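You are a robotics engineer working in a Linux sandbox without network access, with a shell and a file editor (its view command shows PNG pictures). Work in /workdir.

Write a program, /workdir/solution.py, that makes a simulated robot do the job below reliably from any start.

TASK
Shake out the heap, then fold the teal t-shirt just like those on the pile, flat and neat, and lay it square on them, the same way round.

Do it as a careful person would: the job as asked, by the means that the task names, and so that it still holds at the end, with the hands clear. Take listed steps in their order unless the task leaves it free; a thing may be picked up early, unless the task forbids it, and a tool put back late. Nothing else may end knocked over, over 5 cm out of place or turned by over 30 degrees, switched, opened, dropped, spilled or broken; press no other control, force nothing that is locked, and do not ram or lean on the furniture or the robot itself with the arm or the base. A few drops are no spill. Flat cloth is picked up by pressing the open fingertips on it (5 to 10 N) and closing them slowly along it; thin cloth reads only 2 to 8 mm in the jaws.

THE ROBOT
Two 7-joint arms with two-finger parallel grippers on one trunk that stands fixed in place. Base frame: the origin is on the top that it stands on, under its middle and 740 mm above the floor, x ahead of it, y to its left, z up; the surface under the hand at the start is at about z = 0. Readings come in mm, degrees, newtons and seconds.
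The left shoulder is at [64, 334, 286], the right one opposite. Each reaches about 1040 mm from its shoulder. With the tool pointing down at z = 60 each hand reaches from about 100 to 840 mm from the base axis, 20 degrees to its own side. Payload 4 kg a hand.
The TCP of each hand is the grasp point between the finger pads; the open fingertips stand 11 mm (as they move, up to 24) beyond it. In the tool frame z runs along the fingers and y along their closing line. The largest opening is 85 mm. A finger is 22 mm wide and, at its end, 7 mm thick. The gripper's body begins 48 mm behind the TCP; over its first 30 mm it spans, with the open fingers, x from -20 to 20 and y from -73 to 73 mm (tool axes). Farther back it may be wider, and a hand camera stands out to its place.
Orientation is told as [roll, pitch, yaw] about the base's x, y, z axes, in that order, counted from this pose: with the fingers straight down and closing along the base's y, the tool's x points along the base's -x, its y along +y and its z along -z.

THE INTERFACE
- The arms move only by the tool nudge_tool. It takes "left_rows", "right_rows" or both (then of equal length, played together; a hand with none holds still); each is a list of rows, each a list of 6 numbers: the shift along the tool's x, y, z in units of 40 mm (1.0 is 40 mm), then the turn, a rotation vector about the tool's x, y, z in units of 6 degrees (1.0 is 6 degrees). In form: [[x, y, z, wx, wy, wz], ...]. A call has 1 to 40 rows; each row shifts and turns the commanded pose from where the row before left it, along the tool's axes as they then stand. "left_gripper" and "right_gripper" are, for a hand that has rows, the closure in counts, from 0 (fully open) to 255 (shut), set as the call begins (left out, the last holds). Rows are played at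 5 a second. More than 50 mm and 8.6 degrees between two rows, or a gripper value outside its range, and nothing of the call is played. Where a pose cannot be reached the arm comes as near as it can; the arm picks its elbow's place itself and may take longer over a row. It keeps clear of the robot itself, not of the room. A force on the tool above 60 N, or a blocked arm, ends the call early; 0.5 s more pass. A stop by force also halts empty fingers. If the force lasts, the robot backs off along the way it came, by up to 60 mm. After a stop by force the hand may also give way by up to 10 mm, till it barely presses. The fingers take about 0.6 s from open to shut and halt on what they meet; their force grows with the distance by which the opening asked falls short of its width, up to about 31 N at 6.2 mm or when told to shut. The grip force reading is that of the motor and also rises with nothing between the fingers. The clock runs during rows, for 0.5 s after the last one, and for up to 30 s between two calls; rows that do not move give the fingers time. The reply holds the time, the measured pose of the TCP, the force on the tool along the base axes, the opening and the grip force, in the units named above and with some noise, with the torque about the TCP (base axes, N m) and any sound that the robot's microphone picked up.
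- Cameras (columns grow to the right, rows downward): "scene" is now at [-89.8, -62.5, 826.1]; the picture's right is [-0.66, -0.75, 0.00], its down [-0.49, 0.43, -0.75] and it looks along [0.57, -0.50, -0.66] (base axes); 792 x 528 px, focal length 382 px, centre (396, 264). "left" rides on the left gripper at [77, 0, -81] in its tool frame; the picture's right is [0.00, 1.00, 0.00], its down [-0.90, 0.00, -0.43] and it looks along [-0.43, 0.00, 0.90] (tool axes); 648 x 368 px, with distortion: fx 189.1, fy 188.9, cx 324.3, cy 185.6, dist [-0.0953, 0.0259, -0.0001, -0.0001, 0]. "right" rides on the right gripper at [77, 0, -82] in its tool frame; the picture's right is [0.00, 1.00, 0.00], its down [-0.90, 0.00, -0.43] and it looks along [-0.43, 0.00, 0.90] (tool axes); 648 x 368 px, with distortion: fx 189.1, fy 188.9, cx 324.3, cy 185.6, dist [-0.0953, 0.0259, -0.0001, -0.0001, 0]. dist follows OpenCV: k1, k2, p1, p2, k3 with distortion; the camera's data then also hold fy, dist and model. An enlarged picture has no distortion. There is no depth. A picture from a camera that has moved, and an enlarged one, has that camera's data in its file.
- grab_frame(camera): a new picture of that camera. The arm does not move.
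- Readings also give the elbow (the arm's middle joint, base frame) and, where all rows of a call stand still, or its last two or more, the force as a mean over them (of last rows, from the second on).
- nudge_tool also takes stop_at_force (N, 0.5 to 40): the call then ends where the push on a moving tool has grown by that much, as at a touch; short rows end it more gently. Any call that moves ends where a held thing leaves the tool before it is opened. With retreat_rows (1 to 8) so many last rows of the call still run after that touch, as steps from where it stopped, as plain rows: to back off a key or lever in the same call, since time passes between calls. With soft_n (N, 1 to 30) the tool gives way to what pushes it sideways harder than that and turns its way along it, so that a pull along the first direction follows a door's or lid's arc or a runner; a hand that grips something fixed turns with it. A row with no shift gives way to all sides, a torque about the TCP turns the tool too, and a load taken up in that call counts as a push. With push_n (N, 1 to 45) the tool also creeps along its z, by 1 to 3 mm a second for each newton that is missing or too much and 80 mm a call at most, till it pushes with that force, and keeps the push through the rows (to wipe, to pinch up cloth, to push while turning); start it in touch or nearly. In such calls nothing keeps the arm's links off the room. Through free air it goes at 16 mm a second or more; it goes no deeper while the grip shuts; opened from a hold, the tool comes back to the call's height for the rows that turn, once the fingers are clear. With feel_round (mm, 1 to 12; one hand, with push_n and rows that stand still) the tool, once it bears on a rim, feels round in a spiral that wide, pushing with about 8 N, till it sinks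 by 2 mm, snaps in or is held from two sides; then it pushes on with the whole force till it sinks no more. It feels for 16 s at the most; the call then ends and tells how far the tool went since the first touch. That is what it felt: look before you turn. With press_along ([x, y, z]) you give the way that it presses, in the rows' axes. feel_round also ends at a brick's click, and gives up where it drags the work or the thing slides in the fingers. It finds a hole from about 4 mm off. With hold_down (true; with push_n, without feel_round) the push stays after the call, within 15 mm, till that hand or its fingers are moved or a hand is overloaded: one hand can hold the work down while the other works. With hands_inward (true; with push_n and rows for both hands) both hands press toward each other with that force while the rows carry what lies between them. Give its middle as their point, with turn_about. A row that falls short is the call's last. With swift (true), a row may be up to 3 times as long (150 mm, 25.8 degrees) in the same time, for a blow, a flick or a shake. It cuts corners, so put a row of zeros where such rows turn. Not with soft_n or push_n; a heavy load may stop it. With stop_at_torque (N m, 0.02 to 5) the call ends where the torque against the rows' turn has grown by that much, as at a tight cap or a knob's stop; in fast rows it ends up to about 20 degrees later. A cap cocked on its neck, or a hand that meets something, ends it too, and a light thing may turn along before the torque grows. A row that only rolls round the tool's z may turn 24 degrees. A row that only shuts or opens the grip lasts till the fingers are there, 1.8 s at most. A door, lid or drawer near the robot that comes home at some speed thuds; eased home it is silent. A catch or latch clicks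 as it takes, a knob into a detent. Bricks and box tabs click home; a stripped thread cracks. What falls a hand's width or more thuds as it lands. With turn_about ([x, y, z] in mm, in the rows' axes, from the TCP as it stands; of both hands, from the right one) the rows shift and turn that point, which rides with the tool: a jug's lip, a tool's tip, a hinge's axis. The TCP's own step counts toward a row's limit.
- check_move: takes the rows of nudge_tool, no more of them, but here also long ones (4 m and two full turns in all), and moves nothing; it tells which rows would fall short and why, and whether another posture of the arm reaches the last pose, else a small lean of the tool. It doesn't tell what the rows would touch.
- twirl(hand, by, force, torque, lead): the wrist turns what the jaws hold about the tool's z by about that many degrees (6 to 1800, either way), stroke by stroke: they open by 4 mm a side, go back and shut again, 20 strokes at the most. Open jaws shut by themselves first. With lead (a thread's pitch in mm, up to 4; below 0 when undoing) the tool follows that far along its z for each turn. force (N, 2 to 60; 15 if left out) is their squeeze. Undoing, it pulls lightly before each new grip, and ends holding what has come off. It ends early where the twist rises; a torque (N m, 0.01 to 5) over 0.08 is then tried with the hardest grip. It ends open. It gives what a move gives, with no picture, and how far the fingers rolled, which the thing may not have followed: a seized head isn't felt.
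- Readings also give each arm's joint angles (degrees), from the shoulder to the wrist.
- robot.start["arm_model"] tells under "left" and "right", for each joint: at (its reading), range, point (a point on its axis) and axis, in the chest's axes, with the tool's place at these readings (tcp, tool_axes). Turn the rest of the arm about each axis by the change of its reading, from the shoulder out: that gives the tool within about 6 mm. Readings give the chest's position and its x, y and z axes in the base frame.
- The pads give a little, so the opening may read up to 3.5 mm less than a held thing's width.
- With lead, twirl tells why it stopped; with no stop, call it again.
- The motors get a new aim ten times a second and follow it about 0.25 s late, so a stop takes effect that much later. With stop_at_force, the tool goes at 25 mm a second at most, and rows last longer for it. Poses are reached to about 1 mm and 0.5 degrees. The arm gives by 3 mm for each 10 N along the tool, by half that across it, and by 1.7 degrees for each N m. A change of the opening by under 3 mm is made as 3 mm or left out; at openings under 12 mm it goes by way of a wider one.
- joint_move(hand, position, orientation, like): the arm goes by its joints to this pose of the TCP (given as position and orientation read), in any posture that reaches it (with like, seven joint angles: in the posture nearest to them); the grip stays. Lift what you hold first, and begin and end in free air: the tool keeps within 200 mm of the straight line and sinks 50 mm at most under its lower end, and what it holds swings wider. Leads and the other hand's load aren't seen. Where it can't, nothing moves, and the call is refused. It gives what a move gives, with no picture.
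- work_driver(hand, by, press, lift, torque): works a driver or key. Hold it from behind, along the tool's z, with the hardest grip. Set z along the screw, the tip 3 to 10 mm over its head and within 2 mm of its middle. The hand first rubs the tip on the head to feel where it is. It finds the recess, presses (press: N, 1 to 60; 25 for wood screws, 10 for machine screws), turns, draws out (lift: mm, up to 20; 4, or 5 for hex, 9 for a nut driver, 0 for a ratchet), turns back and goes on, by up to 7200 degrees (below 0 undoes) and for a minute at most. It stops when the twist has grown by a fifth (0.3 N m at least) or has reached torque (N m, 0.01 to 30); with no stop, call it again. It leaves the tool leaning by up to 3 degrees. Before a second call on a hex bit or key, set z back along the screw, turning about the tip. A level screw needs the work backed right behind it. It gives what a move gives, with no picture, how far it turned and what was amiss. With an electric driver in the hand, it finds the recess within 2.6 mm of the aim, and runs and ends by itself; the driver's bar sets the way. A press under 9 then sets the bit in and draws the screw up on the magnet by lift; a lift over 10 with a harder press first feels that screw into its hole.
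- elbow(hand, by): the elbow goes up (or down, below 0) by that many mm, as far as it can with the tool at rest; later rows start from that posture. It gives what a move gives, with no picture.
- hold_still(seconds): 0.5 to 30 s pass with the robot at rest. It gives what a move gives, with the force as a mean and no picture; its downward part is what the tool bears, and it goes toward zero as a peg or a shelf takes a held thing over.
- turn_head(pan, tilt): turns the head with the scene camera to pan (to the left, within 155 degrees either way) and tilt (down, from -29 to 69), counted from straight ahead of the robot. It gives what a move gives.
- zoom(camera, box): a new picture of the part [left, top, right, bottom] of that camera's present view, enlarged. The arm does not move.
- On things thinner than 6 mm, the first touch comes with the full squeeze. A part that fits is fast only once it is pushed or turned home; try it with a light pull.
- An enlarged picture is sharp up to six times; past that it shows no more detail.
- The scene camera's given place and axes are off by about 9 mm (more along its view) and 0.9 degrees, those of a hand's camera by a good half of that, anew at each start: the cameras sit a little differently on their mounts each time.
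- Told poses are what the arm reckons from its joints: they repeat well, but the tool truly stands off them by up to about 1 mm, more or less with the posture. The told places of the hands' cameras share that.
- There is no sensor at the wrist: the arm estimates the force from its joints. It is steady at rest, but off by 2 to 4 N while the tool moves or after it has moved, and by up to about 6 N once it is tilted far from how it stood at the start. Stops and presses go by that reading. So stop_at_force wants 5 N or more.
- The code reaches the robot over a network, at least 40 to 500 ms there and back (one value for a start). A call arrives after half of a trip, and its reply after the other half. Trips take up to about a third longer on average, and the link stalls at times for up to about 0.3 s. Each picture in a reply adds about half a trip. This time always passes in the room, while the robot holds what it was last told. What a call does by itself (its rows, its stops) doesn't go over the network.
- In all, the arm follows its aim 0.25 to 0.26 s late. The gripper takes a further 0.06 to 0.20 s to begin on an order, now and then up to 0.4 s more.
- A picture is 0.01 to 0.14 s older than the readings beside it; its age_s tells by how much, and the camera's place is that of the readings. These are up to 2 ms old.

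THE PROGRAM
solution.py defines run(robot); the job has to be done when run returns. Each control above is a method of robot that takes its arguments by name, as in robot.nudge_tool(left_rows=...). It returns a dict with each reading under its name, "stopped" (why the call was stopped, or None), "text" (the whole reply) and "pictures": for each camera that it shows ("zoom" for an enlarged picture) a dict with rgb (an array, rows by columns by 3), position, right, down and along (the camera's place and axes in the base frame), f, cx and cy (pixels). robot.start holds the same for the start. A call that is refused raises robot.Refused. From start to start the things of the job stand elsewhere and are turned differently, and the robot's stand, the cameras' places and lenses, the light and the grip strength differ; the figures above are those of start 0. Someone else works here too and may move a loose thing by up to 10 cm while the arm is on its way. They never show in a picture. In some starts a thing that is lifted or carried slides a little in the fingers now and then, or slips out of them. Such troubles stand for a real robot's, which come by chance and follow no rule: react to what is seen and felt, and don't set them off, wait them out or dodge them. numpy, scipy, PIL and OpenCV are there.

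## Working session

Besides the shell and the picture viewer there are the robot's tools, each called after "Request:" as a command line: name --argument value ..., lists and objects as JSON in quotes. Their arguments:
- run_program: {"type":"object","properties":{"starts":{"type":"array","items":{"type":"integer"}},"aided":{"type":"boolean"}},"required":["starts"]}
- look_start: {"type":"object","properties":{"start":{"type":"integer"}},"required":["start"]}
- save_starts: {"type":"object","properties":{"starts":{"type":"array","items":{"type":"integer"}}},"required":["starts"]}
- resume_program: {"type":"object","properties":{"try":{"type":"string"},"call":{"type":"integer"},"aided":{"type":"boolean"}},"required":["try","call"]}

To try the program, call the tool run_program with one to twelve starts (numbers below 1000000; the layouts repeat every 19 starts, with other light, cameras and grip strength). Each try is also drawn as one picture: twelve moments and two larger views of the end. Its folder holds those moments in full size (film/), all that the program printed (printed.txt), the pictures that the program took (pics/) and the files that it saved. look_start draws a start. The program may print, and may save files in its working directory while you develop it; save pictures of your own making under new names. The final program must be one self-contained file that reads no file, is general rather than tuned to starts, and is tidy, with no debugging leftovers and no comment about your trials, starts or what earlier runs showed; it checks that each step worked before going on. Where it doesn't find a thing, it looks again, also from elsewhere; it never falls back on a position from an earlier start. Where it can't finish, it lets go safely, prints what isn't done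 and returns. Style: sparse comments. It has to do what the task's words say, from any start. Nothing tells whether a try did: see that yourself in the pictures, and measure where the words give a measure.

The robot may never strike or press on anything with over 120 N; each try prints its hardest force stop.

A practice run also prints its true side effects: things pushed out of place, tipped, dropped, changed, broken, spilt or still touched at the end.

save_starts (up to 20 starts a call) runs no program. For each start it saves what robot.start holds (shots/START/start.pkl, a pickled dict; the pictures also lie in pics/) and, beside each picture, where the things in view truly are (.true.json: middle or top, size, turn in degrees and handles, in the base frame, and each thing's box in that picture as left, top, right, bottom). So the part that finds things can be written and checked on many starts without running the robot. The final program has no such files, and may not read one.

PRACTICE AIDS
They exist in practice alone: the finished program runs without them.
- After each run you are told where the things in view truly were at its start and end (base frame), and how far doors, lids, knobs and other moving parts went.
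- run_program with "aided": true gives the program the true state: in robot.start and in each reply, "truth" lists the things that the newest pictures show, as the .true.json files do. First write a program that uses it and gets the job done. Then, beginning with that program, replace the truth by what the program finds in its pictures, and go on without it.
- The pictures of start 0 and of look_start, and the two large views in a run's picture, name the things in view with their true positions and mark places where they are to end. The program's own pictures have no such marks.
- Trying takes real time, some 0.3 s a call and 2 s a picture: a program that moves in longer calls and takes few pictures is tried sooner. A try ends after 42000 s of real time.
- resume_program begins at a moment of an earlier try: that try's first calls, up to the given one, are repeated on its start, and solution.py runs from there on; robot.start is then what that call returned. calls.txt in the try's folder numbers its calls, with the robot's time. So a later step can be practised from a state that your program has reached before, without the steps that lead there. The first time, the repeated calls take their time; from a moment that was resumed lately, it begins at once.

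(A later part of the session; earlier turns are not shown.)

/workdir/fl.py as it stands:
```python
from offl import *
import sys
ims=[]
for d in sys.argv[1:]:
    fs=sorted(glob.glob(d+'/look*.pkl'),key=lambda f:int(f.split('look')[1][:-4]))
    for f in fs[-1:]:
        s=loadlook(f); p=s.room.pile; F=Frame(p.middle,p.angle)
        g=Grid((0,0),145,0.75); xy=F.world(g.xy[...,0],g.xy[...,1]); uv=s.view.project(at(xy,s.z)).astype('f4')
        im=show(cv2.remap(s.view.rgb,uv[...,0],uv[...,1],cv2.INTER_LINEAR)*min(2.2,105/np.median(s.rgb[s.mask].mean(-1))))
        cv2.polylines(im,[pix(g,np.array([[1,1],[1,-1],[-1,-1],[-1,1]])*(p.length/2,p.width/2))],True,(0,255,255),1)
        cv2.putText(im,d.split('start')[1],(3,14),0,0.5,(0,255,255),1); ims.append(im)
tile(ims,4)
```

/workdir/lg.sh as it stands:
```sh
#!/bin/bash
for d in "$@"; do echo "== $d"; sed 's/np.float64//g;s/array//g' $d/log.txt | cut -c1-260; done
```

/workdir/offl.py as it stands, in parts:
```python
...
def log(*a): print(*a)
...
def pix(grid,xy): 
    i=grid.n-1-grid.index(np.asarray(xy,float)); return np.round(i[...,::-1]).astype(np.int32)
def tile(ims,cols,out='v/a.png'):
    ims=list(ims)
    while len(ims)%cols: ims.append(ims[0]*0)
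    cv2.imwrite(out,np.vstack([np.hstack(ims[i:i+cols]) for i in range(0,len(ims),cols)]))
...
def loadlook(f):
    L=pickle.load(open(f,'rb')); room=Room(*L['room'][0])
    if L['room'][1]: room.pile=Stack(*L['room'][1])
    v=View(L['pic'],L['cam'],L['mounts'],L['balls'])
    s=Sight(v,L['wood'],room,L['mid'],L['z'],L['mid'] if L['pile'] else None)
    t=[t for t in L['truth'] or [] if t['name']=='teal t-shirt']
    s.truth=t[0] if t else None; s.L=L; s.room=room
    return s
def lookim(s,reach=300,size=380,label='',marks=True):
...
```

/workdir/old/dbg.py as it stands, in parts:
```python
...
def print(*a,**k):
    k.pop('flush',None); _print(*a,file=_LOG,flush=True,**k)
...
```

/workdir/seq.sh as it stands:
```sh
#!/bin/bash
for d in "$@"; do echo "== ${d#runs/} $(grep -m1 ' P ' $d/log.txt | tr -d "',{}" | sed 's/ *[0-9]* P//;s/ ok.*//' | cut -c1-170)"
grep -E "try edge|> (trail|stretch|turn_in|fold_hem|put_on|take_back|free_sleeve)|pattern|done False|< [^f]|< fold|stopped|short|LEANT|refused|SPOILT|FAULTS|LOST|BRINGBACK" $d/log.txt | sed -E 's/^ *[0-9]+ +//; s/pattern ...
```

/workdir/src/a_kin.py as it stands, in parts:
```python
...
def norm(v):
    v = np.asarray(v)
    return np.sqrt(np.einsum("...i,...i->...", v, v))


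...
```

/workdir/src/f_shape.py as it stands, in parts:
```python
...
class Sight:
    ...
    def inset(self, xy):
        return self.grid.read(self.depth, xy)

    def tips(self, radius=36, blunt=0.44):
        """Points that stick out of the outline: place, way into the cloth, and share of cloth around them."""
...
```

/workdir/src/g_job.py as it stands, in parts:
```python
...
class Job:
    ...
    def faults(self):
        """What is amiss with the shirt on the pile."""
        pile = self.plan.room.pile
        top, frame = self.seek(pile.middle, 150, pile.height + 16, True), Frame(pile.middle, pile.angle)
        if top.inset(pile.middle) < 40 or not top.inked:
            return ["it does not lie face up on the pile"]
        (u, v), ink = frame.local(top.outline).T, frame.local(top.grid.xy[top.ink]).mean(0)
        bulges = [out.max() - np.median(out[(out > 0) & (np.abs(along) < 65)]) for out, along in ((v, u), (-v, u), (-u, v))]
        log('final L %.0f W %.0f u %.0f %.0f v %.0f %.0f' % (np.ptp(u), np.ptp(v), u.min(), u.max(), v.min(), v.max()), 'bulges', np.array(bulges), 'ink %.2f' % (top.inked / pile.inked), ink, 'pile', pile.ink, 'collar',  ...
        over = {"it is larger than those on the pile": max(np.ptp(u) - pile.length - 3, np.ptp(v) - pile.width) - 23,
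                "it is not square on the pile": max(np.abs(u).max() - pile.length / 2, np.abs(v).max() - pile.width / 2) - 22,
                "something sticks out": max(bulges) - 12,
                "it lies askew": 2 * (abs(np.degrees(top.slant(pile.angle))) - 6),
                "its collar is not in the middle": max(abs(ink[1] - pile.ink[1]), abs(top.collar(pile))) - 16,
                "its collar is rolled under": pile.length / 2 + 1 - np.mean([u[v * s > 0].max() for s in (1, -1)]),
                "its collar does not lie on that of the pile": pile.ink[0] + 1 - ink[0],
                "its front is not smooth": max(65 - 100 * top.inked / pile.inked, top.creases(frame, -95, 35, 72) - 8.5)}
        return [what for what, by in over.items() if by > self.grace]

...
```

Request:
run_program --starts '[249,253,255,258,259,260,265,266,267,270,271,280]'

```text
start 249: the program ran to its end; ended at 996 s after 376 calls; force stops 0; side effects: none; picture: runs/048_start249/film.png
truly, at the start (base frame, mm): teal t-shirt middle [146.0, -190.0, 32.0], its own corners (two of the hem, then the upper outer ends) [[225.0, -204.0, 1.0], [152.0, -194.0, 1.0], [124.0, -82.0, 1.0], [181.0, -278.0, 1.0]], the middle of its top edge [71.0, -146.0, 5.0], 20% lying open
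truly, at the end (base frame, mm): teal t-shirt middle [358.0, 343.0, 57.0], its own corners (two of the hem, then the upper outer ends) [[291.0, 333.0, 47.0], [305.0, 369.0, 49.0], [317.0, 308.0, 57.0], [329.0, 341.0, 59.0]], the middle of its top edge [238.0, 322.0, 43.0], 27% lying open; folded teal t-shirt middle [339.0, 342.0, 31.0], turned 99.0 degrees; folded teal t-shirt middle [328.0, 331.0, 10.0], turned 96.0 degrees
The shirt lies folded on the pile.

start 253: the program ran to its end; ended at 973 s after 335 calls; force stops 0; side effects: none; picture: runs/048_start253/film.png
truly, at the start (base frame, mm): teal t-shirt middle [523.0, -578.0, 32.0], its own corners (two of the hem, then the upper outer ends) [[561.0, -508.0, 1.0], [528.0, -573.0, 1.0], [413.0, -563.0, 1.0], [616.0, -573.0, 1.0]], the middle of its top edge [456.0, -634.0, 5.0], 20% lying open; folded teal t-shirt middle [246.0, 3.0, 31.0], turned 124.0 degrees; folded teal t-shirt middle [238.0, -2.0, 10.0], turned 122.0 degrees
truly, at the end (base frame, mm): teal t-shirt middle [255.0, 2.0, 57.0], its own corners (two of the hem, then the upper outer ends) [[209.0, -70.0, 47.0], [147.0, -25.0, 50.0], [242.0, -19.0, 70.0], [196.0, 21.0, 52.0]], the middle of its top edge [161.0, -71.0, 43.0], 27% lying open; folded teal t-shirt middle [246.0, 3.0, 31.0], turned 124.0 degrees; folded teal t-shirt middle [238.0, -2.0, 10.0], turned 122.0 degrees
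The shirt lies folded on the pile.

start 255: the program ran to its end; ended at 1189 s after 393 calls; force stops 0; side effects: none; picture: runs/048_start255/film.png
truly, at the start (base frame, mm): teal t-shirt middle [308.0, -54.0, 32.0], its own corners (two of the hem, then the upper outer ends) [[270.0, 16.0, 1.0], [307.0, -47.0, 1.0], [236.0, -139.0, 1.0], [355.0, 26.0, 1.0]], the middle of its top edge [320.0, -141.0, 5.0], 20% lying open
truly, at the end (base frame, mm): teal t-shirt middle [-178.0, 200.0, 57.0], its own corners (two of the hem, then the upper outer ends) [[-177.0, 102.0, 61.0], [-225.0, 144.0, 56.0], [-168.0, 148.0, 58.0], [-227.0, 170.0, 64.0]], the middle of its top edge [-228.0, 98.0, 43.0], 25% lying open; folded teal t-shirt middle [-174.0, 194.0, 31.0], turned 159.0 degrees; folded teal t-shirt middle [-171.0, 185.0, 10.0], turned 157.0 degrees
The shirt lies folded on the pile.

start 258: the program ran to its end; ended at 1014 s after 351 calls; force stops 0; side effects: none; picture: runs/048_start258/film.png
truly, at the start (base frame, mm): teal t-shirt middle [499.0, -453.0, 32.0], its own corners (two of the hem, then the upper outer ends) [[535.0, -382.0, 1.0], [504.0, -448.0, 1.0], [388.0, -443.0, 1.0], [592.0, -445.0, 1.0]], the middle of its top edge [435.0, -512.0, 5.0], 20% lying open; folded teal t-shirt middle [255.0, -22.0, 31.0], turned 114.0 degrees; folded teal t-shirt middle [250.0, -31.0, 10.0], turned 112.0 degrees
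truly, at the end (base frame, mm): teal t-shirt middle [269.0, -16.0, 56.0], its own corners (two of the hem, then the upper outer ends) [[215.0, -37.0, 43.0], [169.0, -11.0, 49.0], [234.0, -69.0, 63.0], [220.0, -4.0, 54.0]], the middle of its top edge [154.0, -57.0, 43.0], 27% lying open; folded teal t-shirt middle [255.0, -22.0, 31.0], turned 114.0 degrees; folded teal t-shirt middle [250.0, -31.0, 10.0], turned 112.0 degrees
The shirt lies folded on the pile.

start 259: the program ran to its end; ended at 577 s after 210 calls; force stops 0; side effects: none; picture: runs/048_start259/film.png
truly, at the start (base frame, mm): teal t-shirt middle [199.0, -473.0, 32.0], its own corners (two of the hem, then the upper outer ends) [[277.0, -489.0, 1.0], [205.0, -478.0, 1.0], [180.0, -364.0, 1.0], [230.0, -561.0, 1.0]], the middle of its top edge [125.0, -427.0, 5.0], 20% lying open; folded teal t-shirt middle [371.0, -113.0, 31.0], turned 68.0 degrees; folded teal t-shirt middle [361.0, -118.0, 10.0], turned 65.0 degrees
truly, at the end (base frame, mm): teal t-shirt middle [387.0, -120.0, 57.0], its own corners (two of the hem, then the upper outer ends) [[301.0, -121.0, 46.0], [329.0, -73.0, 43.0], [327.0, -125.0, 54.0], [367.0, -63.0, 62.0]], the middle of its top edge [278.0, -62.0, 43.0], 27% lying open; folded teal t-shirt middle [371.0, -113.0, 31.0], turned 68.0 degrees; folded teal t-shirt middle [361.0, -118.0, 10.0], turned 65.0 degrees
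The shirt lies folded on the pile.

start 260: the program ran to its end; ended at 1702 s after 652 calls; force stops 0; side effects: none; picture: runs/048_start260/film.png
truly, at the start (base frame, mm): teal t-shirt middle [609.0, -430.0, 32.0], its own corners (two of the hem, then the upper outer ends) [[657.0, -366.0, 1.0], [616.0, -426.0, 1.0], [502.0, -400.0, 1.0], [702.0, -439.0, 1.0]], the middle of its top edge [536.0, -477.0, 5.0], 20% lying open; folded teal t-shirt middle [395.0, -2.0, 31.0], turned 131.0 degrees; folded teal t-shirt middle [388.0, -9.0, 10.0], turned 128.0 degrees
truly, at the end (base frame, mm): teal t-shirt middle [408.0, 7.0, 56.0], its own corners (two of the hem, then the upper outer ends) [[366.0, -41.0, 44.0], [337.0, -22.0, 47.0], [373.0, -16.0, 59.0], [406.0, -66.0, 50.0]], the middle of its top edge [305.0, -67.0, 43.0], 27% lying open; folded teal t-shirt middle [395.0, -2.0, 31.0], turned 131.0 degrees; folded teal t-shirt middle [388.0, -9.0, 10.0], turned 128.0 degrees
The shirt lies folded on the pile.

start 265: the program ran to its end; ended at 395 s after 154 calls; force stops 0; side effects: none; picture: runs/048_start265/film.png
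truly, at the start (base frame, mm): teal t-shirt middle [267.0, -311.0, 32.0], its own corners (two of the hem, then the upper outer ends) [[339.0, -278.0, 1.0], [274.0, -311.0, 1.0], [187.0, -233.0, 1.0], [344.0, -364.0, 1.0]], the middle of its top edge [180.0, -316.0, 5.0], 21% lying open; folded teal t-shirt middle [362.0, 158.0, 31.0], turned 89.0 degrees; folded teal t-shirt middle [352.0, 157.0, 10.0], turned 86.0 degrees
truly, at the end (base frame, mm): teal t-shirt middle [373.0, 160.0, 56.0], its own corners (two of the hem, then the upper outer ends) [[283.0, 122.0, 46.0], [287.0, 179.0, 49.0], [363.0, 169.0, 61.0], [338.0, 205.0, 57.0]], the middle of its top edge [259.0, 168.0, 43.0], 26% lying open; folded teal t-shirt middle [362.0, 158.0, 31.0], turned 89.0 degrees; folded teal t-shirt middle [352.0, 157.0, 10.0], turned 86.0 degrees
The shirt lies folded on the pile.

start 266: the program ran to its end; ended at 4768 s after 1545 calls; force stops 0; side effects: none; picture: runs/048_start266/film.png
truly, at the start (base frame, mm): teal t-shirt middle [621.0, -432.0, 32.0], its own corners (two of the hem, then the upper outer ends) [[693.0, -397.0, 1.0], [628.0, -431.0, 1.0], [540.0, -357.0, 1.0], [700.0, -482.0, 1.0]], the middle of its top edge [535.0, -440.0, 5.0], 20% lying open; folded teal t-shirt middle [420.0, 11.0, 31.0], turned 159.0 degrees; folded teal t-shirt middle [419.0, 2.0, 10.0], turned 157.0 degrees
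truly, at the end (base frame, mm): teal t-shirt middle [427.0, 21.0, 55.0], its own corners (two of the hem, then the upper outer ends) [[454.0, -80.0, 46.0], [366.0, -32.0, 55.0], [418.0, -45.0, 53.0], [398.0, 28.0, 50.0]], the middle of its top edge [389.0, -95.0, 43.0], 29% lying open; folded teal t-shirt middle [420.0, 11.0, 31.0], turned 159.0 degrees; folded teal t-shirt middle [419.0, 2.0, 10.0], turned 157.0 degrees
The shirt lies folded on the pile.

start 267: the program ran to its end; ended at 3011 s after 946 calls; force stops 0; side effects: none; picture: runs/048_start267/film.png
truly, at the start (base frame, mm): teal t-shirt middle [365.0, -442.0, 32.0], its own corners (two of the hem, then the upper outer ends) [[415.0, -381.0, 1.0], [371.0, -439.0, 1.0], [259.0, -408.0, 1.0], [457.0, -455.0, 1.0]], the middle of its top edge [289.0, -486.0, 5.0], 20% lying open; folded teal t-shirt middle [207.0, -36.0, 31.0], turned 134.0 degrees; folded teal t-shirt middle [201.0, -44.0, 10.0], turned 131.0 degrees
truly, at the end (base frame, mm): teal t-shirt middle [220.0, -26.0, 57.0], its own corners (two of the hem, then the upper outer ends) [[179.0, -109.0, 47.0], [179.0, -55.0, 49.0], [210.0, -77.0, 64.0], [146.0, -24.0, 43.0]], the middle of its top edge [127.0, -113.0, 43.0], 27% lying open; folded teal t-shirt middle [205.0, -32.0, 31.0], turned 134.0 degrees; folded teal t-shirt middle [199.0, -41.0, 10.0], turned 132.0 degrees
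The shirt lies folded on the pile.

start 270: the program ran to its end; ended at 518 s after 193 calls; force stops 0; side effects: none; picture: runs/048_start270/film.png
truly, at the start (base frame, mm): teal t-shirt middle [133.0, -587.0, 32.0], its own corners (two of the hem, then the upper outer ends) [[211.0, -570.0, 1.0], [140.0, -588.0, 1.0], [72.0, -494.0, 1.0], [197.0, -655.0, 1.0]], the middle of its top edge [47.0, -574.0, 5.0], 21% lying open; folded teal t-shirt middle [392.0, -25.0, 31.0], turned 59.0 degrees; folded teal t-shirt middle [384.0, -28.0, 10.0], turned 56.0 degrees
truly, at the end (base frame, mm): teal t-shirt middle [407.0, -25.0, 56.0], its own corners (two of the hem, then the upper outer ends) [[334.0, -12.0, 48.0], [337.0, 69.0, 51.0], [344.0, 27.0, 54.0], [420.0, -17.0, 56.0]], the middle of its top edge [304.0, 26.0, 43.0], 29% lying open
The shirt lies folded on the pile.

start 271: the program ran to its end; ended at 2163 s after 707 calls; force stops 0; side effects: none; picture: runs/048_start271/film.png
truly, at the start (base frame, mm): teal t-shirt middle [196.0, -38.0, 32.0], its own corners (two of the hem, then the upper outer ends) [[188.0, 41.0, 1.0], [198.0, -31.0, 1.0], [96.0, -88.0, 1.0], [271.0, 18.0, 1.0]], the middle of its top edge [173.0, -122.0, 5.0], 21% lying open
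truly, at the end (base frame, mm): teal t-shirt middle [-175.0, 253.0, 56.0], its own corners (two of the hem, then the upper outer ends) [[-172.0, 175.0, 45.0], [-198.0, 171.0, 47.0], [-157.0, 200.0, 67.0], [-223.0, 221.0, 59.0]], the middle of its top edge [-195.0, 141.0, 48.0], 26% lying open; folded teal t-shirt middle [-177.0, 236.0, 31.0], turned 175.0 degrees; folded teal t-shirt middle [-179.0, 226.0, 10.0], turned 172.0 degrees
The shirt lies folded on the pile.

start 280: the program ran to its end; ended at 1435 s after 520 calls; force stops 0; side effects: none; picture: runs/048_start280/film.png
truly, at the start (base frame, mm): teal t-shirt middle [359.0, -60.0, 32.0], its own corners (two of the hem, then the upper outer ends) [[349.0, 19.0, 1.0], [361.0, -53.0, 1.0], [261.0, -113.0, 1.0], [432.0, -1.0, 1.0]], the middle of its top edge [338.0, -144.0, 5.0], 21% lying open
truly, at the end (base frame, mm): teal t-shirt middle [-176.0, 196.0, 56.0], its own corners (two of the hem, then the upper outer ends) [[-118.0, 110.0, 46.0], [-186.0, 143.0, 47.0], [-162.0, 142.0, 62.0], [-192.0, 149.0, 56.0]], the middle of its top edge [-161.0, 81.0, 43.0], 26% lying open
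The shirt lies folded on the pile.
```

```bash
cd /workdir && for d in runs/048_*; do echo "== $d"; grep -E "final|FAULTS|SPOILT|LOST|packet " $d/log.txt | sed 's/np.float64//g' | sed -E 's/([0-9]+\.[0-9])[0-9]{2,}/\1/g; s/ than those on the pile//; s/ pile \[.*\] collar/ collar/' | cut -c1-170; done; OMP_NUM_THREADS=1 python3 fl.py runs/048_*
```

```text
== runs/048_start249
 2654 packet 213.7 164.1 3.1 4.3
 2654 SPOILT the shirt did not fold up neatly
 5035 packet 208.6 172.8 2.7 4.0
 5455 final L 232 W 178 u -119 113 v -88 90 bulges [4.  5.1 1.7] ink 0.90 [-23.4   2.1] collar 0 creases 2.7
 5455 FAULTS []
== runs/048_start253
 1948 packet 211.3 191.6 3.9 3.4
 1948 SPOILT the shirt did not fold up neatly
 4681 packet 210.5 170.3 3.2 4.4
 5129 final L 235 W 184 u -112 123 v -87 97 bulges [7.4 2.2 3.2] ink 0.85 [-31.5   2.6] collar 12 creases 2.3
 5129 FAULTS []
== runs/048_start255
 2407 packet 212.6 165.9 3.0 2.8
 2947 final L 237 W 221 u -111 126 v -98 123 bulges [24.8  9.   3.7] ink 0.94 [-21.   -7.8] collar -22 creases 3.7
 2947 FAULTS ['it is larger', 'it is not square on the pile', 'something sticks out', 'it lies askew', 'its collar is not in the middle']
 5276 packet 207.8 175.9 3.0 4.4
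 5677 final L 232 W 185 u -110 123 v -99 87 bulges [2.3 8.2 5. ] ink 0.80 [-29.7  -2.7] collar -16 creases 2.9
 5678 FAULTS []
== runs/048_start258
 2568 packet 214.0 171.5 4.0 4.4
 3036 final L 228 W 175 u -120 108 v -87 89 bulges [1.7 2.3 6.5] ink 1.12 [-39.8   3.8] collar 2 creases 2.0
 3036 FAULTS ['its collar is rolled under']
 5398 packet 210.9 173.8 3.5 3.3
 5747 final L 234 W 192 u -116 117 v -102 90 bulges [ 4.2 10.9  3.3] ink 0.89 [-31.1  -6.8] collar -10 creases 2.6
 5747 FAULTS []
== runs/048_start259
 3107 packet 219.8 173.3 3.2 4.5
 3525 final L 238 W 175 u -120 118 v -91 84 bulges [2.  2.5 2.4] ink 1.14 [-28.8 -14.5] collar -14 creases 3.4
 3525 FAULTS []
== runs/048_start260
 4428 SPOILT a side did not fold straight
 5823 packet 218.3 171.4 3.9 6.1
 6129 final L 242 W 184 u -127 115 v -97 87 bulges [ 2.7  3.2 11. ] ink 0.91 [-33.3 -18.8] collar -34 creases 2.9
 6129 FAULTS ['it is larger', 'its collar is not in the middle']
 8480 packet 218.9 167.1 2.9 2.7
 8752 final L 238 W 172 u -123 115 v -83 90 bulges [1.9 1.8 1.9] ink 0.90 [-30.7  -1.3] collar -8 creases 2.8
 8752 FAULTS []
== runs/048_start265
 2310 packet 208.1 174.8 2.9 3.6
 2797 final L 229 W 179 u -113 117 v -93 86 bulges [1.1 2.2 5.5] ink 0.84 [-31.7  -5.5] collar -10 creases 3.0
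 2797 FAULTS []
== runs/048_start266
 2128 packet 212.9 179.6 5.7 8.0
 2586 final L 226 W 198 u -118 108 v -97 101 bulges [14.1  1.9  5.4] ink 0.85 [-23.4 -14.5] collar -10 creases 5.4
 2586 FAULTS ['it is larger', 'something sticks out', 'its collar is rolled under']
 5046 packet 215.5 180.2 6.2 11.5
 5046 SPOILT the shirt did not fold up neatly
 6968 SPOILT a side did not fold straight
 8020 packet 208.0 172.7 3.5 6.4
 8305 final L 231 W 191 u -116 114 v -101 90 bulges [ 6.9 12.4  4.1] ink 0.89 [-38.6   0.7] collar -4 creases 3.4
 8305 FAULTS ['something sticks out']
 9799 packet 217.3 178.7 5.4 4.7
10061 final L 235 W 219 u -119 116 v -105 113 bulges [ 3.4 12.3  4.9] ink 0.89 [-26.3  18.9] collar 24 creases 6.8
10061 FAULTS ['it is larger', 'it is not square on the pile', 'something sticks out', 'its collar is not in the middle']
11757 packet 214.3 182.8 5.2 8.6
12002 final L 235 W 204 u -119 115 v -103 101 bulges [3.4 6.3 3.9] ink 0.87 [-33.1  -8.5] collar 2 creases 3.7
12002 FAULTS ['it is larger']
15464 SPOILT the shirt could not be spread out flat
18297 packet 214.8 174.6 5.0 6.5
18593 final L 238 W 199 u -117 121 v -101 98 bulges [7.1 5.1 4.2] ink 0.86 [-28.1  -0.7] collar 6 creases 3.8
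18593 FAULTS []
== runs/048_start267
 2228 packet 207.4 181.1 3.6 4.0
 2774 final L 239 W 200 u -113 126 v -109 91 bulges [1.1 6.  3. ] ink 0.87 [-9.2  1.4] collar -18 creases 5.0
 2774 FAULTS ['it is larger', 'its collar is not in the middle']
 8425 SPOILT a side did not fold straight
 9528 packet 221.3 176.9 3.0 3.3
 9859 final L 239 W 207 u -115 124 v -115 91 bulges [ 3.6 19.5  2.4] ink 0.86 [-22.1  -8.6] collar -18 creases 4.5
 9859 FAULTS ['it is larger', 'it is not square on the pile', 'something sticks out', 'its collar is not in the middle']
12001 packet 217.5 170.1 3.1 2.8
12339 final L 240 W 181 u -122 118 v -85 95 bulges [3.6 1.5 3.7] ink 0.94 [-29.4   1.9] collar 2 creases 2.2
12339 FAULTS []
== runs/048_start270
 2664 packet 211.4 180.8 4.6 3.2
 3103 final L 237 W 195 u -119 118 v -105 90 bulges [1.7 3.8 6.5] ink 0.85 [-33.7  -1.9] collar 8 creases 2.9
 3103 FAULTS []
== runs/048_start271
 3877 packet 213.3 165.1 3.4 3.2
 4298 final L 231 W 172 u -131 100 v -85 88 bulges [1.5 2.5 7.2] ink 0.88 [-42.7   5.7] collar -8 creases 6.1
 4298 FAULTS ['it is not square on the pile', 'its collar is rolled under']
 6388 packet 213.5 167.9 2.7 2.2
 6766 final L 252 W 189 u -130 121 v -88 101 bulges [10.6  3.5 10.5] ink 0.84 [-36.6 -15.4] collar -38 creases 3.6
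 6766 FAULTS ['it is larger', 'it is not square on the pile', 'it lies askew', 'its collar is not in the middle']
 8994 packet 209.7 173.6 3.4 4.0
 9259 final L 233 W 176 u -119 114 v -87 89 bulges [1.9 3.3 4.7] ink 0.88 [-37.6  -1.5] collar -8 creases 3.9
 9259 FAULTS []
== runs/048_start280
 1984 packet 214.2 169.9 3.5 4.5
 2466 final L 245 W 177 u -121 124 v -87 89 bulges [1.9 2.9 3.4] ink 0.88 [-28.   14.5] collar 6 creases 2.3
 2466 FAULTS ['it is larger']
 5237 SPOILT a side did not fold straight
 5927 SPOILT a side did not fold straight
 6527 packet 212.0 173.4 4.1 6.7
 6845 final L 228 W 180 u -113 115 v -89 91 bulges [2.  3.4 3.6] ink 0.87 [-22.1   7.9] collar 0 creases 4.0
 6845 FAULTS []
```

View /workdir/v/a.png

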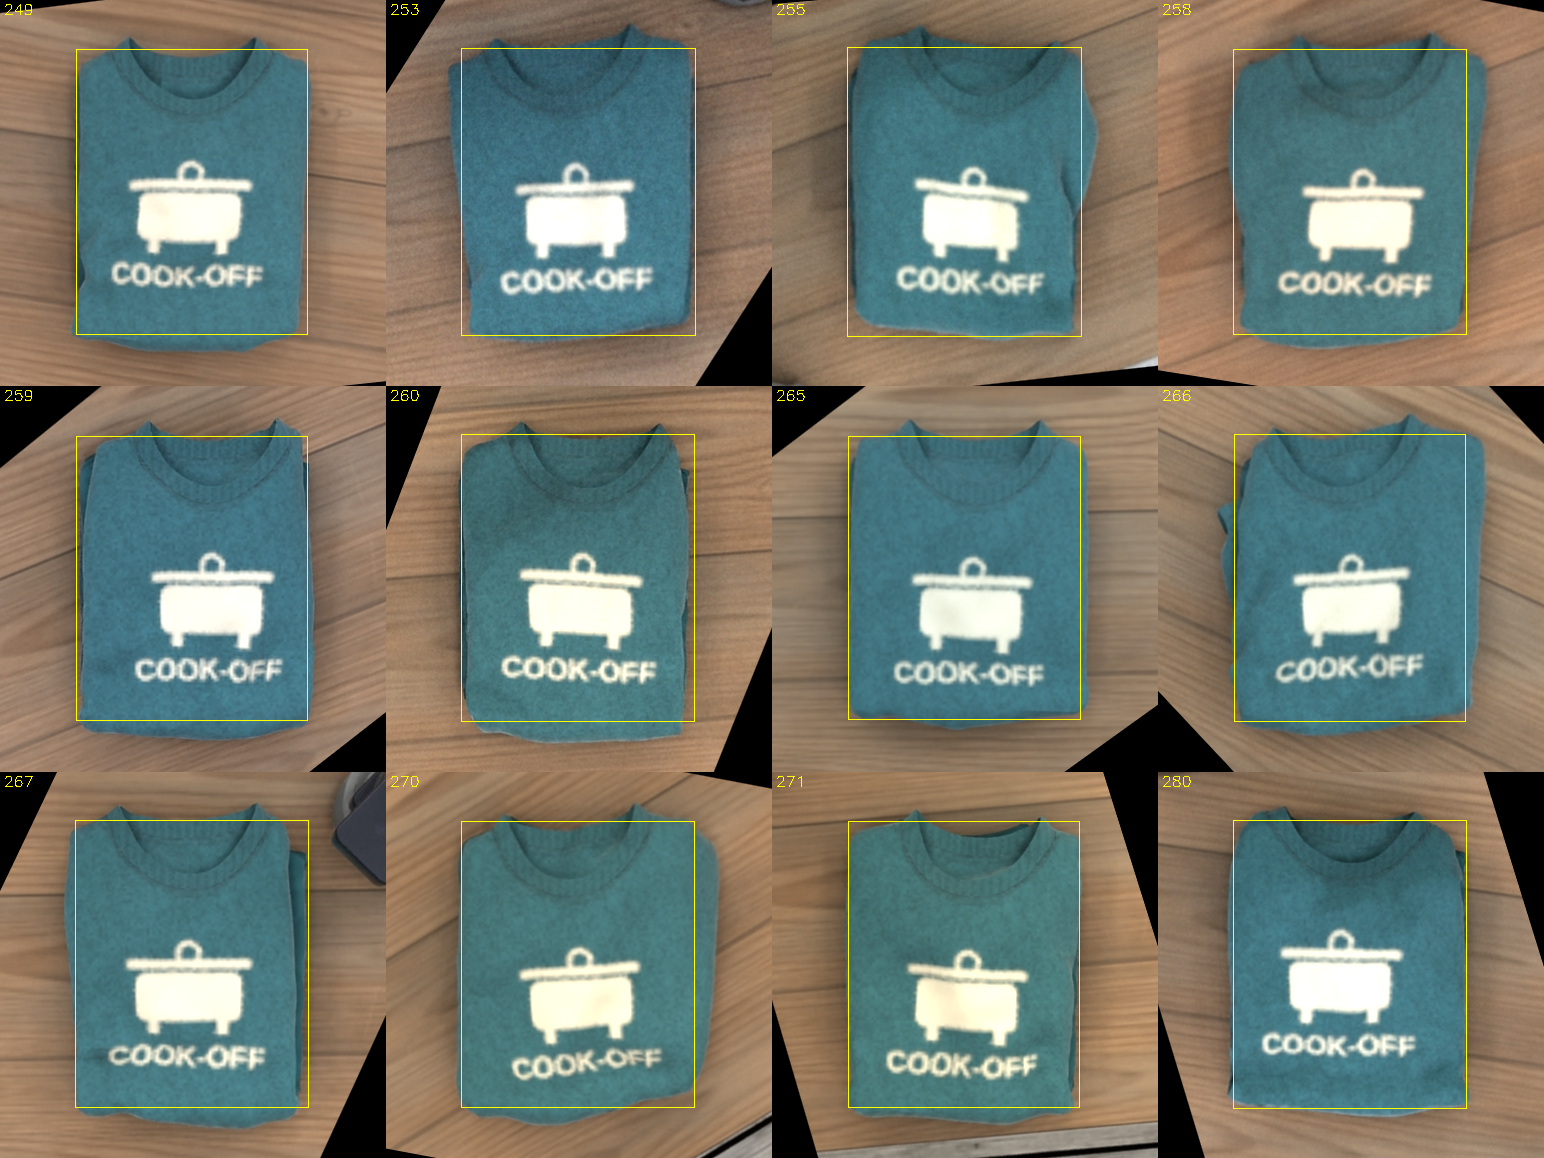

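```bash
cd /workdir && ./seq.sh runs/048_start266 runs/048_start267 | sed "s/ free_sleeve/ fs/g; s/FAULTS \[[^]]*\]/FAULTS\n/g" ; grep -h -E "stopped|LEANT|short|BRINGBACK" runs/048_*/log.txt | sed 's/np.float64//g;s/array//g' | cut -c1-130 | head -30; grep -c "done False" runs/048_*/log.txt | tr '\n' ' '; grep -h sites runs/048_start26[67]/log.txt runs/044_start24[78]/log.txt | cut -c1-220
```

```text
== 048_start266 
trail stretch [m0.50 u8.7 T] e1T x e3T [m0.73 u1.0 F] fs x turn_in turn_in turn_in fold_hem put_on_pile FAULTS
 take_back trail trail stretch [m0.53 u8.9 F] e-1F [m0.59 u5.5 T] e3T [m0.84 u1.0 F] e1F x e-1F [m0.81 u2.2 F] e3F [m0.89 u0.5 F] fs turn_in turn_in turn_in fold_hem SPOILT the shirt did not fold up neatly trail stretch x trail stretch [m0.43 u12.7 T] e2T [m0.37 u2.4 T] stretch [m0.47 u9.5 T] e-1T x e3T [m0.50 u1.8 F] e1F [m0.82 u0.9 F] fs turn_in turn_in turn_in SPOILT a side did not fold straight trail [m0.30 u7.6 F] stretch [m0.60 u12.6 F] e2F [m0.84 u1.2 T] e1T [m0.87 u0.7 F] fs turn_in turn_in fold_hem put_on_pile FAULTS
 take_back trail trail [m0.32 u5.5 T] stretch [m0.56 u9.2 T] e-1T x e3T [m0.70 u1.4 F] e-1F x e1F [m0.76 u1.1 F] e3F [m0.87 u0.8 F] fs turn_in turn_in turn_in fold_hem put_on_pile FAULTS
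 take_back trail trail stretch [m0.59 u8.5 F] e-1F [m0.65 u4.5 F] e3F [m0.74 u2.0 F] e2F [m0.82 u0.9 F] fs [m0.92 u0.7 F] fs [m0.99 u0.5 F] turn_in turn_in turn_in fold_hem put_on_pile FAULTS
 take_back trail trail stretch [m0.38 u13.9 T] trail stretch [m0.39 u15.1 T] e2T [m0.35 u6.6 F] stretch [m0.33 u5.0 F] trail stretch [m0.37 u10.5 T] trail stretch trail stretch trail stretch trail stretch trail stretch trail stretch [m0.34 u13.9 T] trail BRINGBACK 5 FAIL stretch x trail stretch trail SPOILT the shirt could not be spread out flat trail stretch x trail stretch x trail stretch x trail stretch x trail stretch trail stretch [m0.33 u10.8 T] trail stretch trail stretch [m0.37 u9.3 T] trail stretch [m0.48 u9.5 F] e-1F [m0.70 u2.0 F] e3F [m0.92 u0.6 F] fs turn_in turn_in turn_in fold_hem put_on_pile FAULTS
 
== 048_start267 
trail stretch [m0.66 u9.0 T] e-1T x e3T [m0.92 u1.0 F] fs turn_in turn_in fold_hem put_on_pile FAULTS
 take_back trail trail stretch [m0.59 u4.2 F] e2F [m0.54 u1.6 T] e-1T [m0.85 u0.8 F] fs [m0.99 u0.4 F] fs e1F x e-1F x e1T [m0.88 u0.8 T] e1T [m0.78 u1.0 F] fs e-1F x e1F x e-1T x e2F [m0.77 u1.1 F] e-1F x e1F [m0.69 u1.2 F] e3F [m0.77 u1.0 F] fs x e-1F [m0.77 u2.4 F] e3F [m0.87 u0.7 F] fs e1F x e-1F [m0.90 u0.6 F] fs e1F short! BRINGBACK 7 stopped! short! FAIL stretch [m0.41 u6.2 F] e-1F [m0.52 u2.5 T] e3T [m0.85 u0.8 F] fs [m0.94 u0.6 F] e1F [m0.95 u0.5 F] turn_in SPOILT a side did not fold straight [m0.58 u5.0 F] e-1F [m0.92 u0.6 F] fs e1F x e-1F x e1T x e-1T x e2F [m0.93 u0.7 F] fs x e1F [m0.91 u0.6 F] fs turn_in turn_in fold_hem put_on_pile FAULTS
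 take_back trail trail stretch trail stretch trail stretch [m0.36 u8.8 T] trail stretch [m0.63 u9.0 F] e2F [m0.83 u0.8 F] fs x e-1F x e1F [m0.86 u1.0 F] fs [m0.92 u0.7 F] fs turn_in turn_in fold_hem put_on_pile FAULTS
 
 3495   short 234 [('left', ([ 0., -0., 17.])), ('right', ([-1., -0., -0.]))] [('left', [12.9, -62.4, 73.7], [90.5, 47.5, -13.4, 8
 4535   BRINGBACK 5
15065   BRINGBACK 5
 6933   short 429 [('left', ([-252.,  288.,  323.])), ('right', ([-246.,  262.,  300.]))] [('left', [117.2, -290.8, 354.2], [92.0,
 6933   BRINGBACK 7
 7134   stopped 432 nudge_tool stopped in row 3 (right hand): the held thing left the tool; the commanded pose is now the measured
 7134   short 432 [('left', ([ 0., -1., -9.])), ('right', ([ -0.,   1., -10.]))] [('left', [365.9, -49.3, 136.7], [33.8, 34.9, -15
  288   stopped 34 nudge_tool stopped in row 1 (right hand): the held thing left the tool; the commanded pose is now the measured 
  288   short 34 [('right', ([-0.,  0.,  4.]))] [('right', [207.8, -664.2, 29.5], [-57.7, 36.7, 7.7, 118.7, -2.0, 28.2, 105.4], [-
runs/048_start249/log.txt:1 runs/048_start253/log.txt:0 runs/048_start255/log.txt:0 runs/048_start258/log.txt:0 runs/048_start259/log.txt:0 runs/048_start260/log.txt:1 runs/048_start265/log.txt:0 runs/048_start266/log.txt:1 runs/048_start267/log.txt:1 runs/048_start270/log.txt:0 runs/048_start271/log.txt:1 runs/048_start280/log.txt:0   195 sites [(3.7, 545.0, -360.0, 19), (4.7, 519.0, -352.0, -160), (5.3, 647.0, -272.0, 37), (5.6, 442.0, -366.0, 0), (6.6, 475.0, -376.0, -183)] pile 213.52151513605202 173.52946775515287
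  206 sites [(13.0, 385.0, -348.0, -149), (13.5, 432.0, -269.0, 42)] pile 215.69441441103038 175.69951058154368
  283 sites [(4.1, 532.0, -364.0, 16), (4.3, 510.0, -355.0, -163), (5.3, 637.0, -296.0, 38), (6.0, 408.0, -349.0, -177), (6.2, 589.0, -326.0, -140)] pile 215.7233803033358 174.8003259425716
  307 sites [(8.2, 411.0, -273.0, 27), (11.0, 374.0, -381.0, -151), (11.7, 323.0, -387.0, -7), (12.4, 462.0, -269.0, 50), (13.9, 436.0, -305.0, 189)] pile 213.46883744507068 175.40558174890128
```

```bash
cd /workdir && cat > tg.py <<'EOF'
from offl import *
import sys,re
d=sys.argv[1]; a,b=int(sys.argv[2]),int(sys.argv[3]); ims=[]; cur=None
for l in open(d+'/log.txt'):
    m=re.match(r' *\d+ look (\d+)',l)
    if m:
        n=int(m[1]); cur=None
        if a<=n<=b: s=loadlook('%s/look%02d.pkl'%(d,n)); cur=lookim(s,310,215,'%d a%.0f'%(n,s.area/1000),False); ims.append(cur[0][:215,:215])
    if cur and ' perform' in l:
        for x in re.findall(r' [lr] \[([^\]]*)\]>',l): cv2.circle(cur[0],tuple(pix(cur[1],[float(t) for t in x.split()[:2]]).tolist()),3,(0,0,255),-1)
tile(ims,9)
EOF
grep -B8 "could not be spread" runs/048_start266/log.txt | grep look | tail -1 | cut -c1-40; OMP_NUM_THREADS=1 python3 tg.py runs/048_start266 82 126
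```

```text
15464 look 99 call 1275 right mid [ 525.
```

View /workdir/v/a.png

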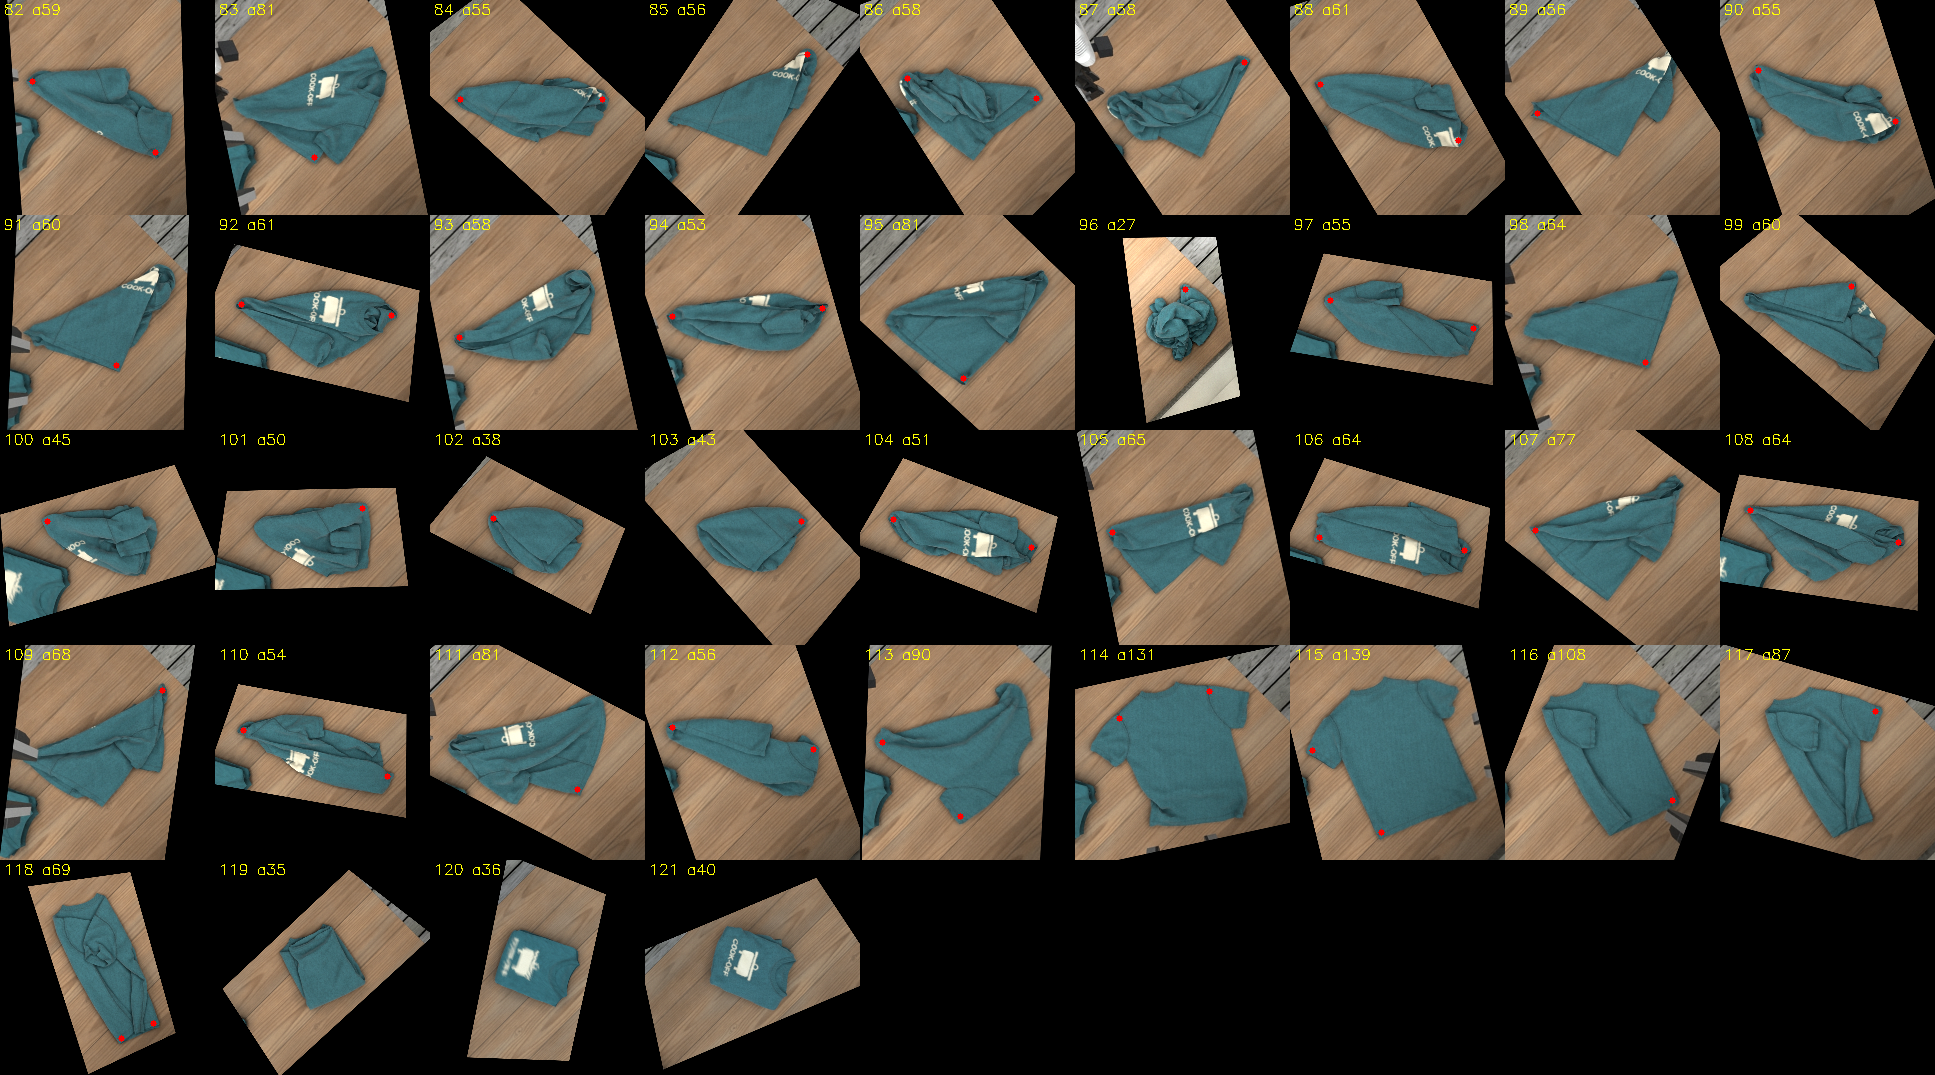

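```bash
cd /workdir && cat > hm.py <<'EOF'
from offl import *
import sys,re
def straight_edge(self,length):
    for a,b in sorted(itertools.combinations(self.tips(),2),key=lambda t:t[0][2]+t[1][2]):
        if abs(norm(a[0]-b[0])-length)<30 and np.abs(self.inset(np.linspace(a[0],b[0],12))).max()<16 and max(a[2],b[2])<0.36:
            return np.array([p+18*i for p,i,_ in (a,b)])
ims=[];tot=0
for d in sorted(glob.glob('runs/04[0148]_*')):
    last=None;done=None
    for l in open(d+'/log.txt'):
        m=re.match(r' *\d+ look (\d+)',l)
        if m: n=int(m[1]); done=last; tot+=last=='stretch'
        m=re.match(r' *\d+ > (\w+)',l)
        if m:
            last=m[1]
            if last=='trail' and done=='stretch':
                done=None; s=loadlook('%s/look%02d.pkl'%(d,n)); e=straight_edge(s,305); im,g=lookim(s,310,170,'%s/%d'%(d[-3:],n),False)
                if s.truth:
                    for c in s.truth['own_corners'][:2]: cv2.circle(im,tuple(pix(g,c[:2]).tolist()),3,(255,255,255),-1)
                if e is not None: cv2.line(im,*[tuple(p.tolist()) for p in pix(g,e)],(0,0,255),2)
                ims.append(im[:170,:170])
print(len(ims),tot); tile(ims,11)
EOF
OMP_NUM_THREADS=1 python3 hm.py
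```

```text
59 171
```

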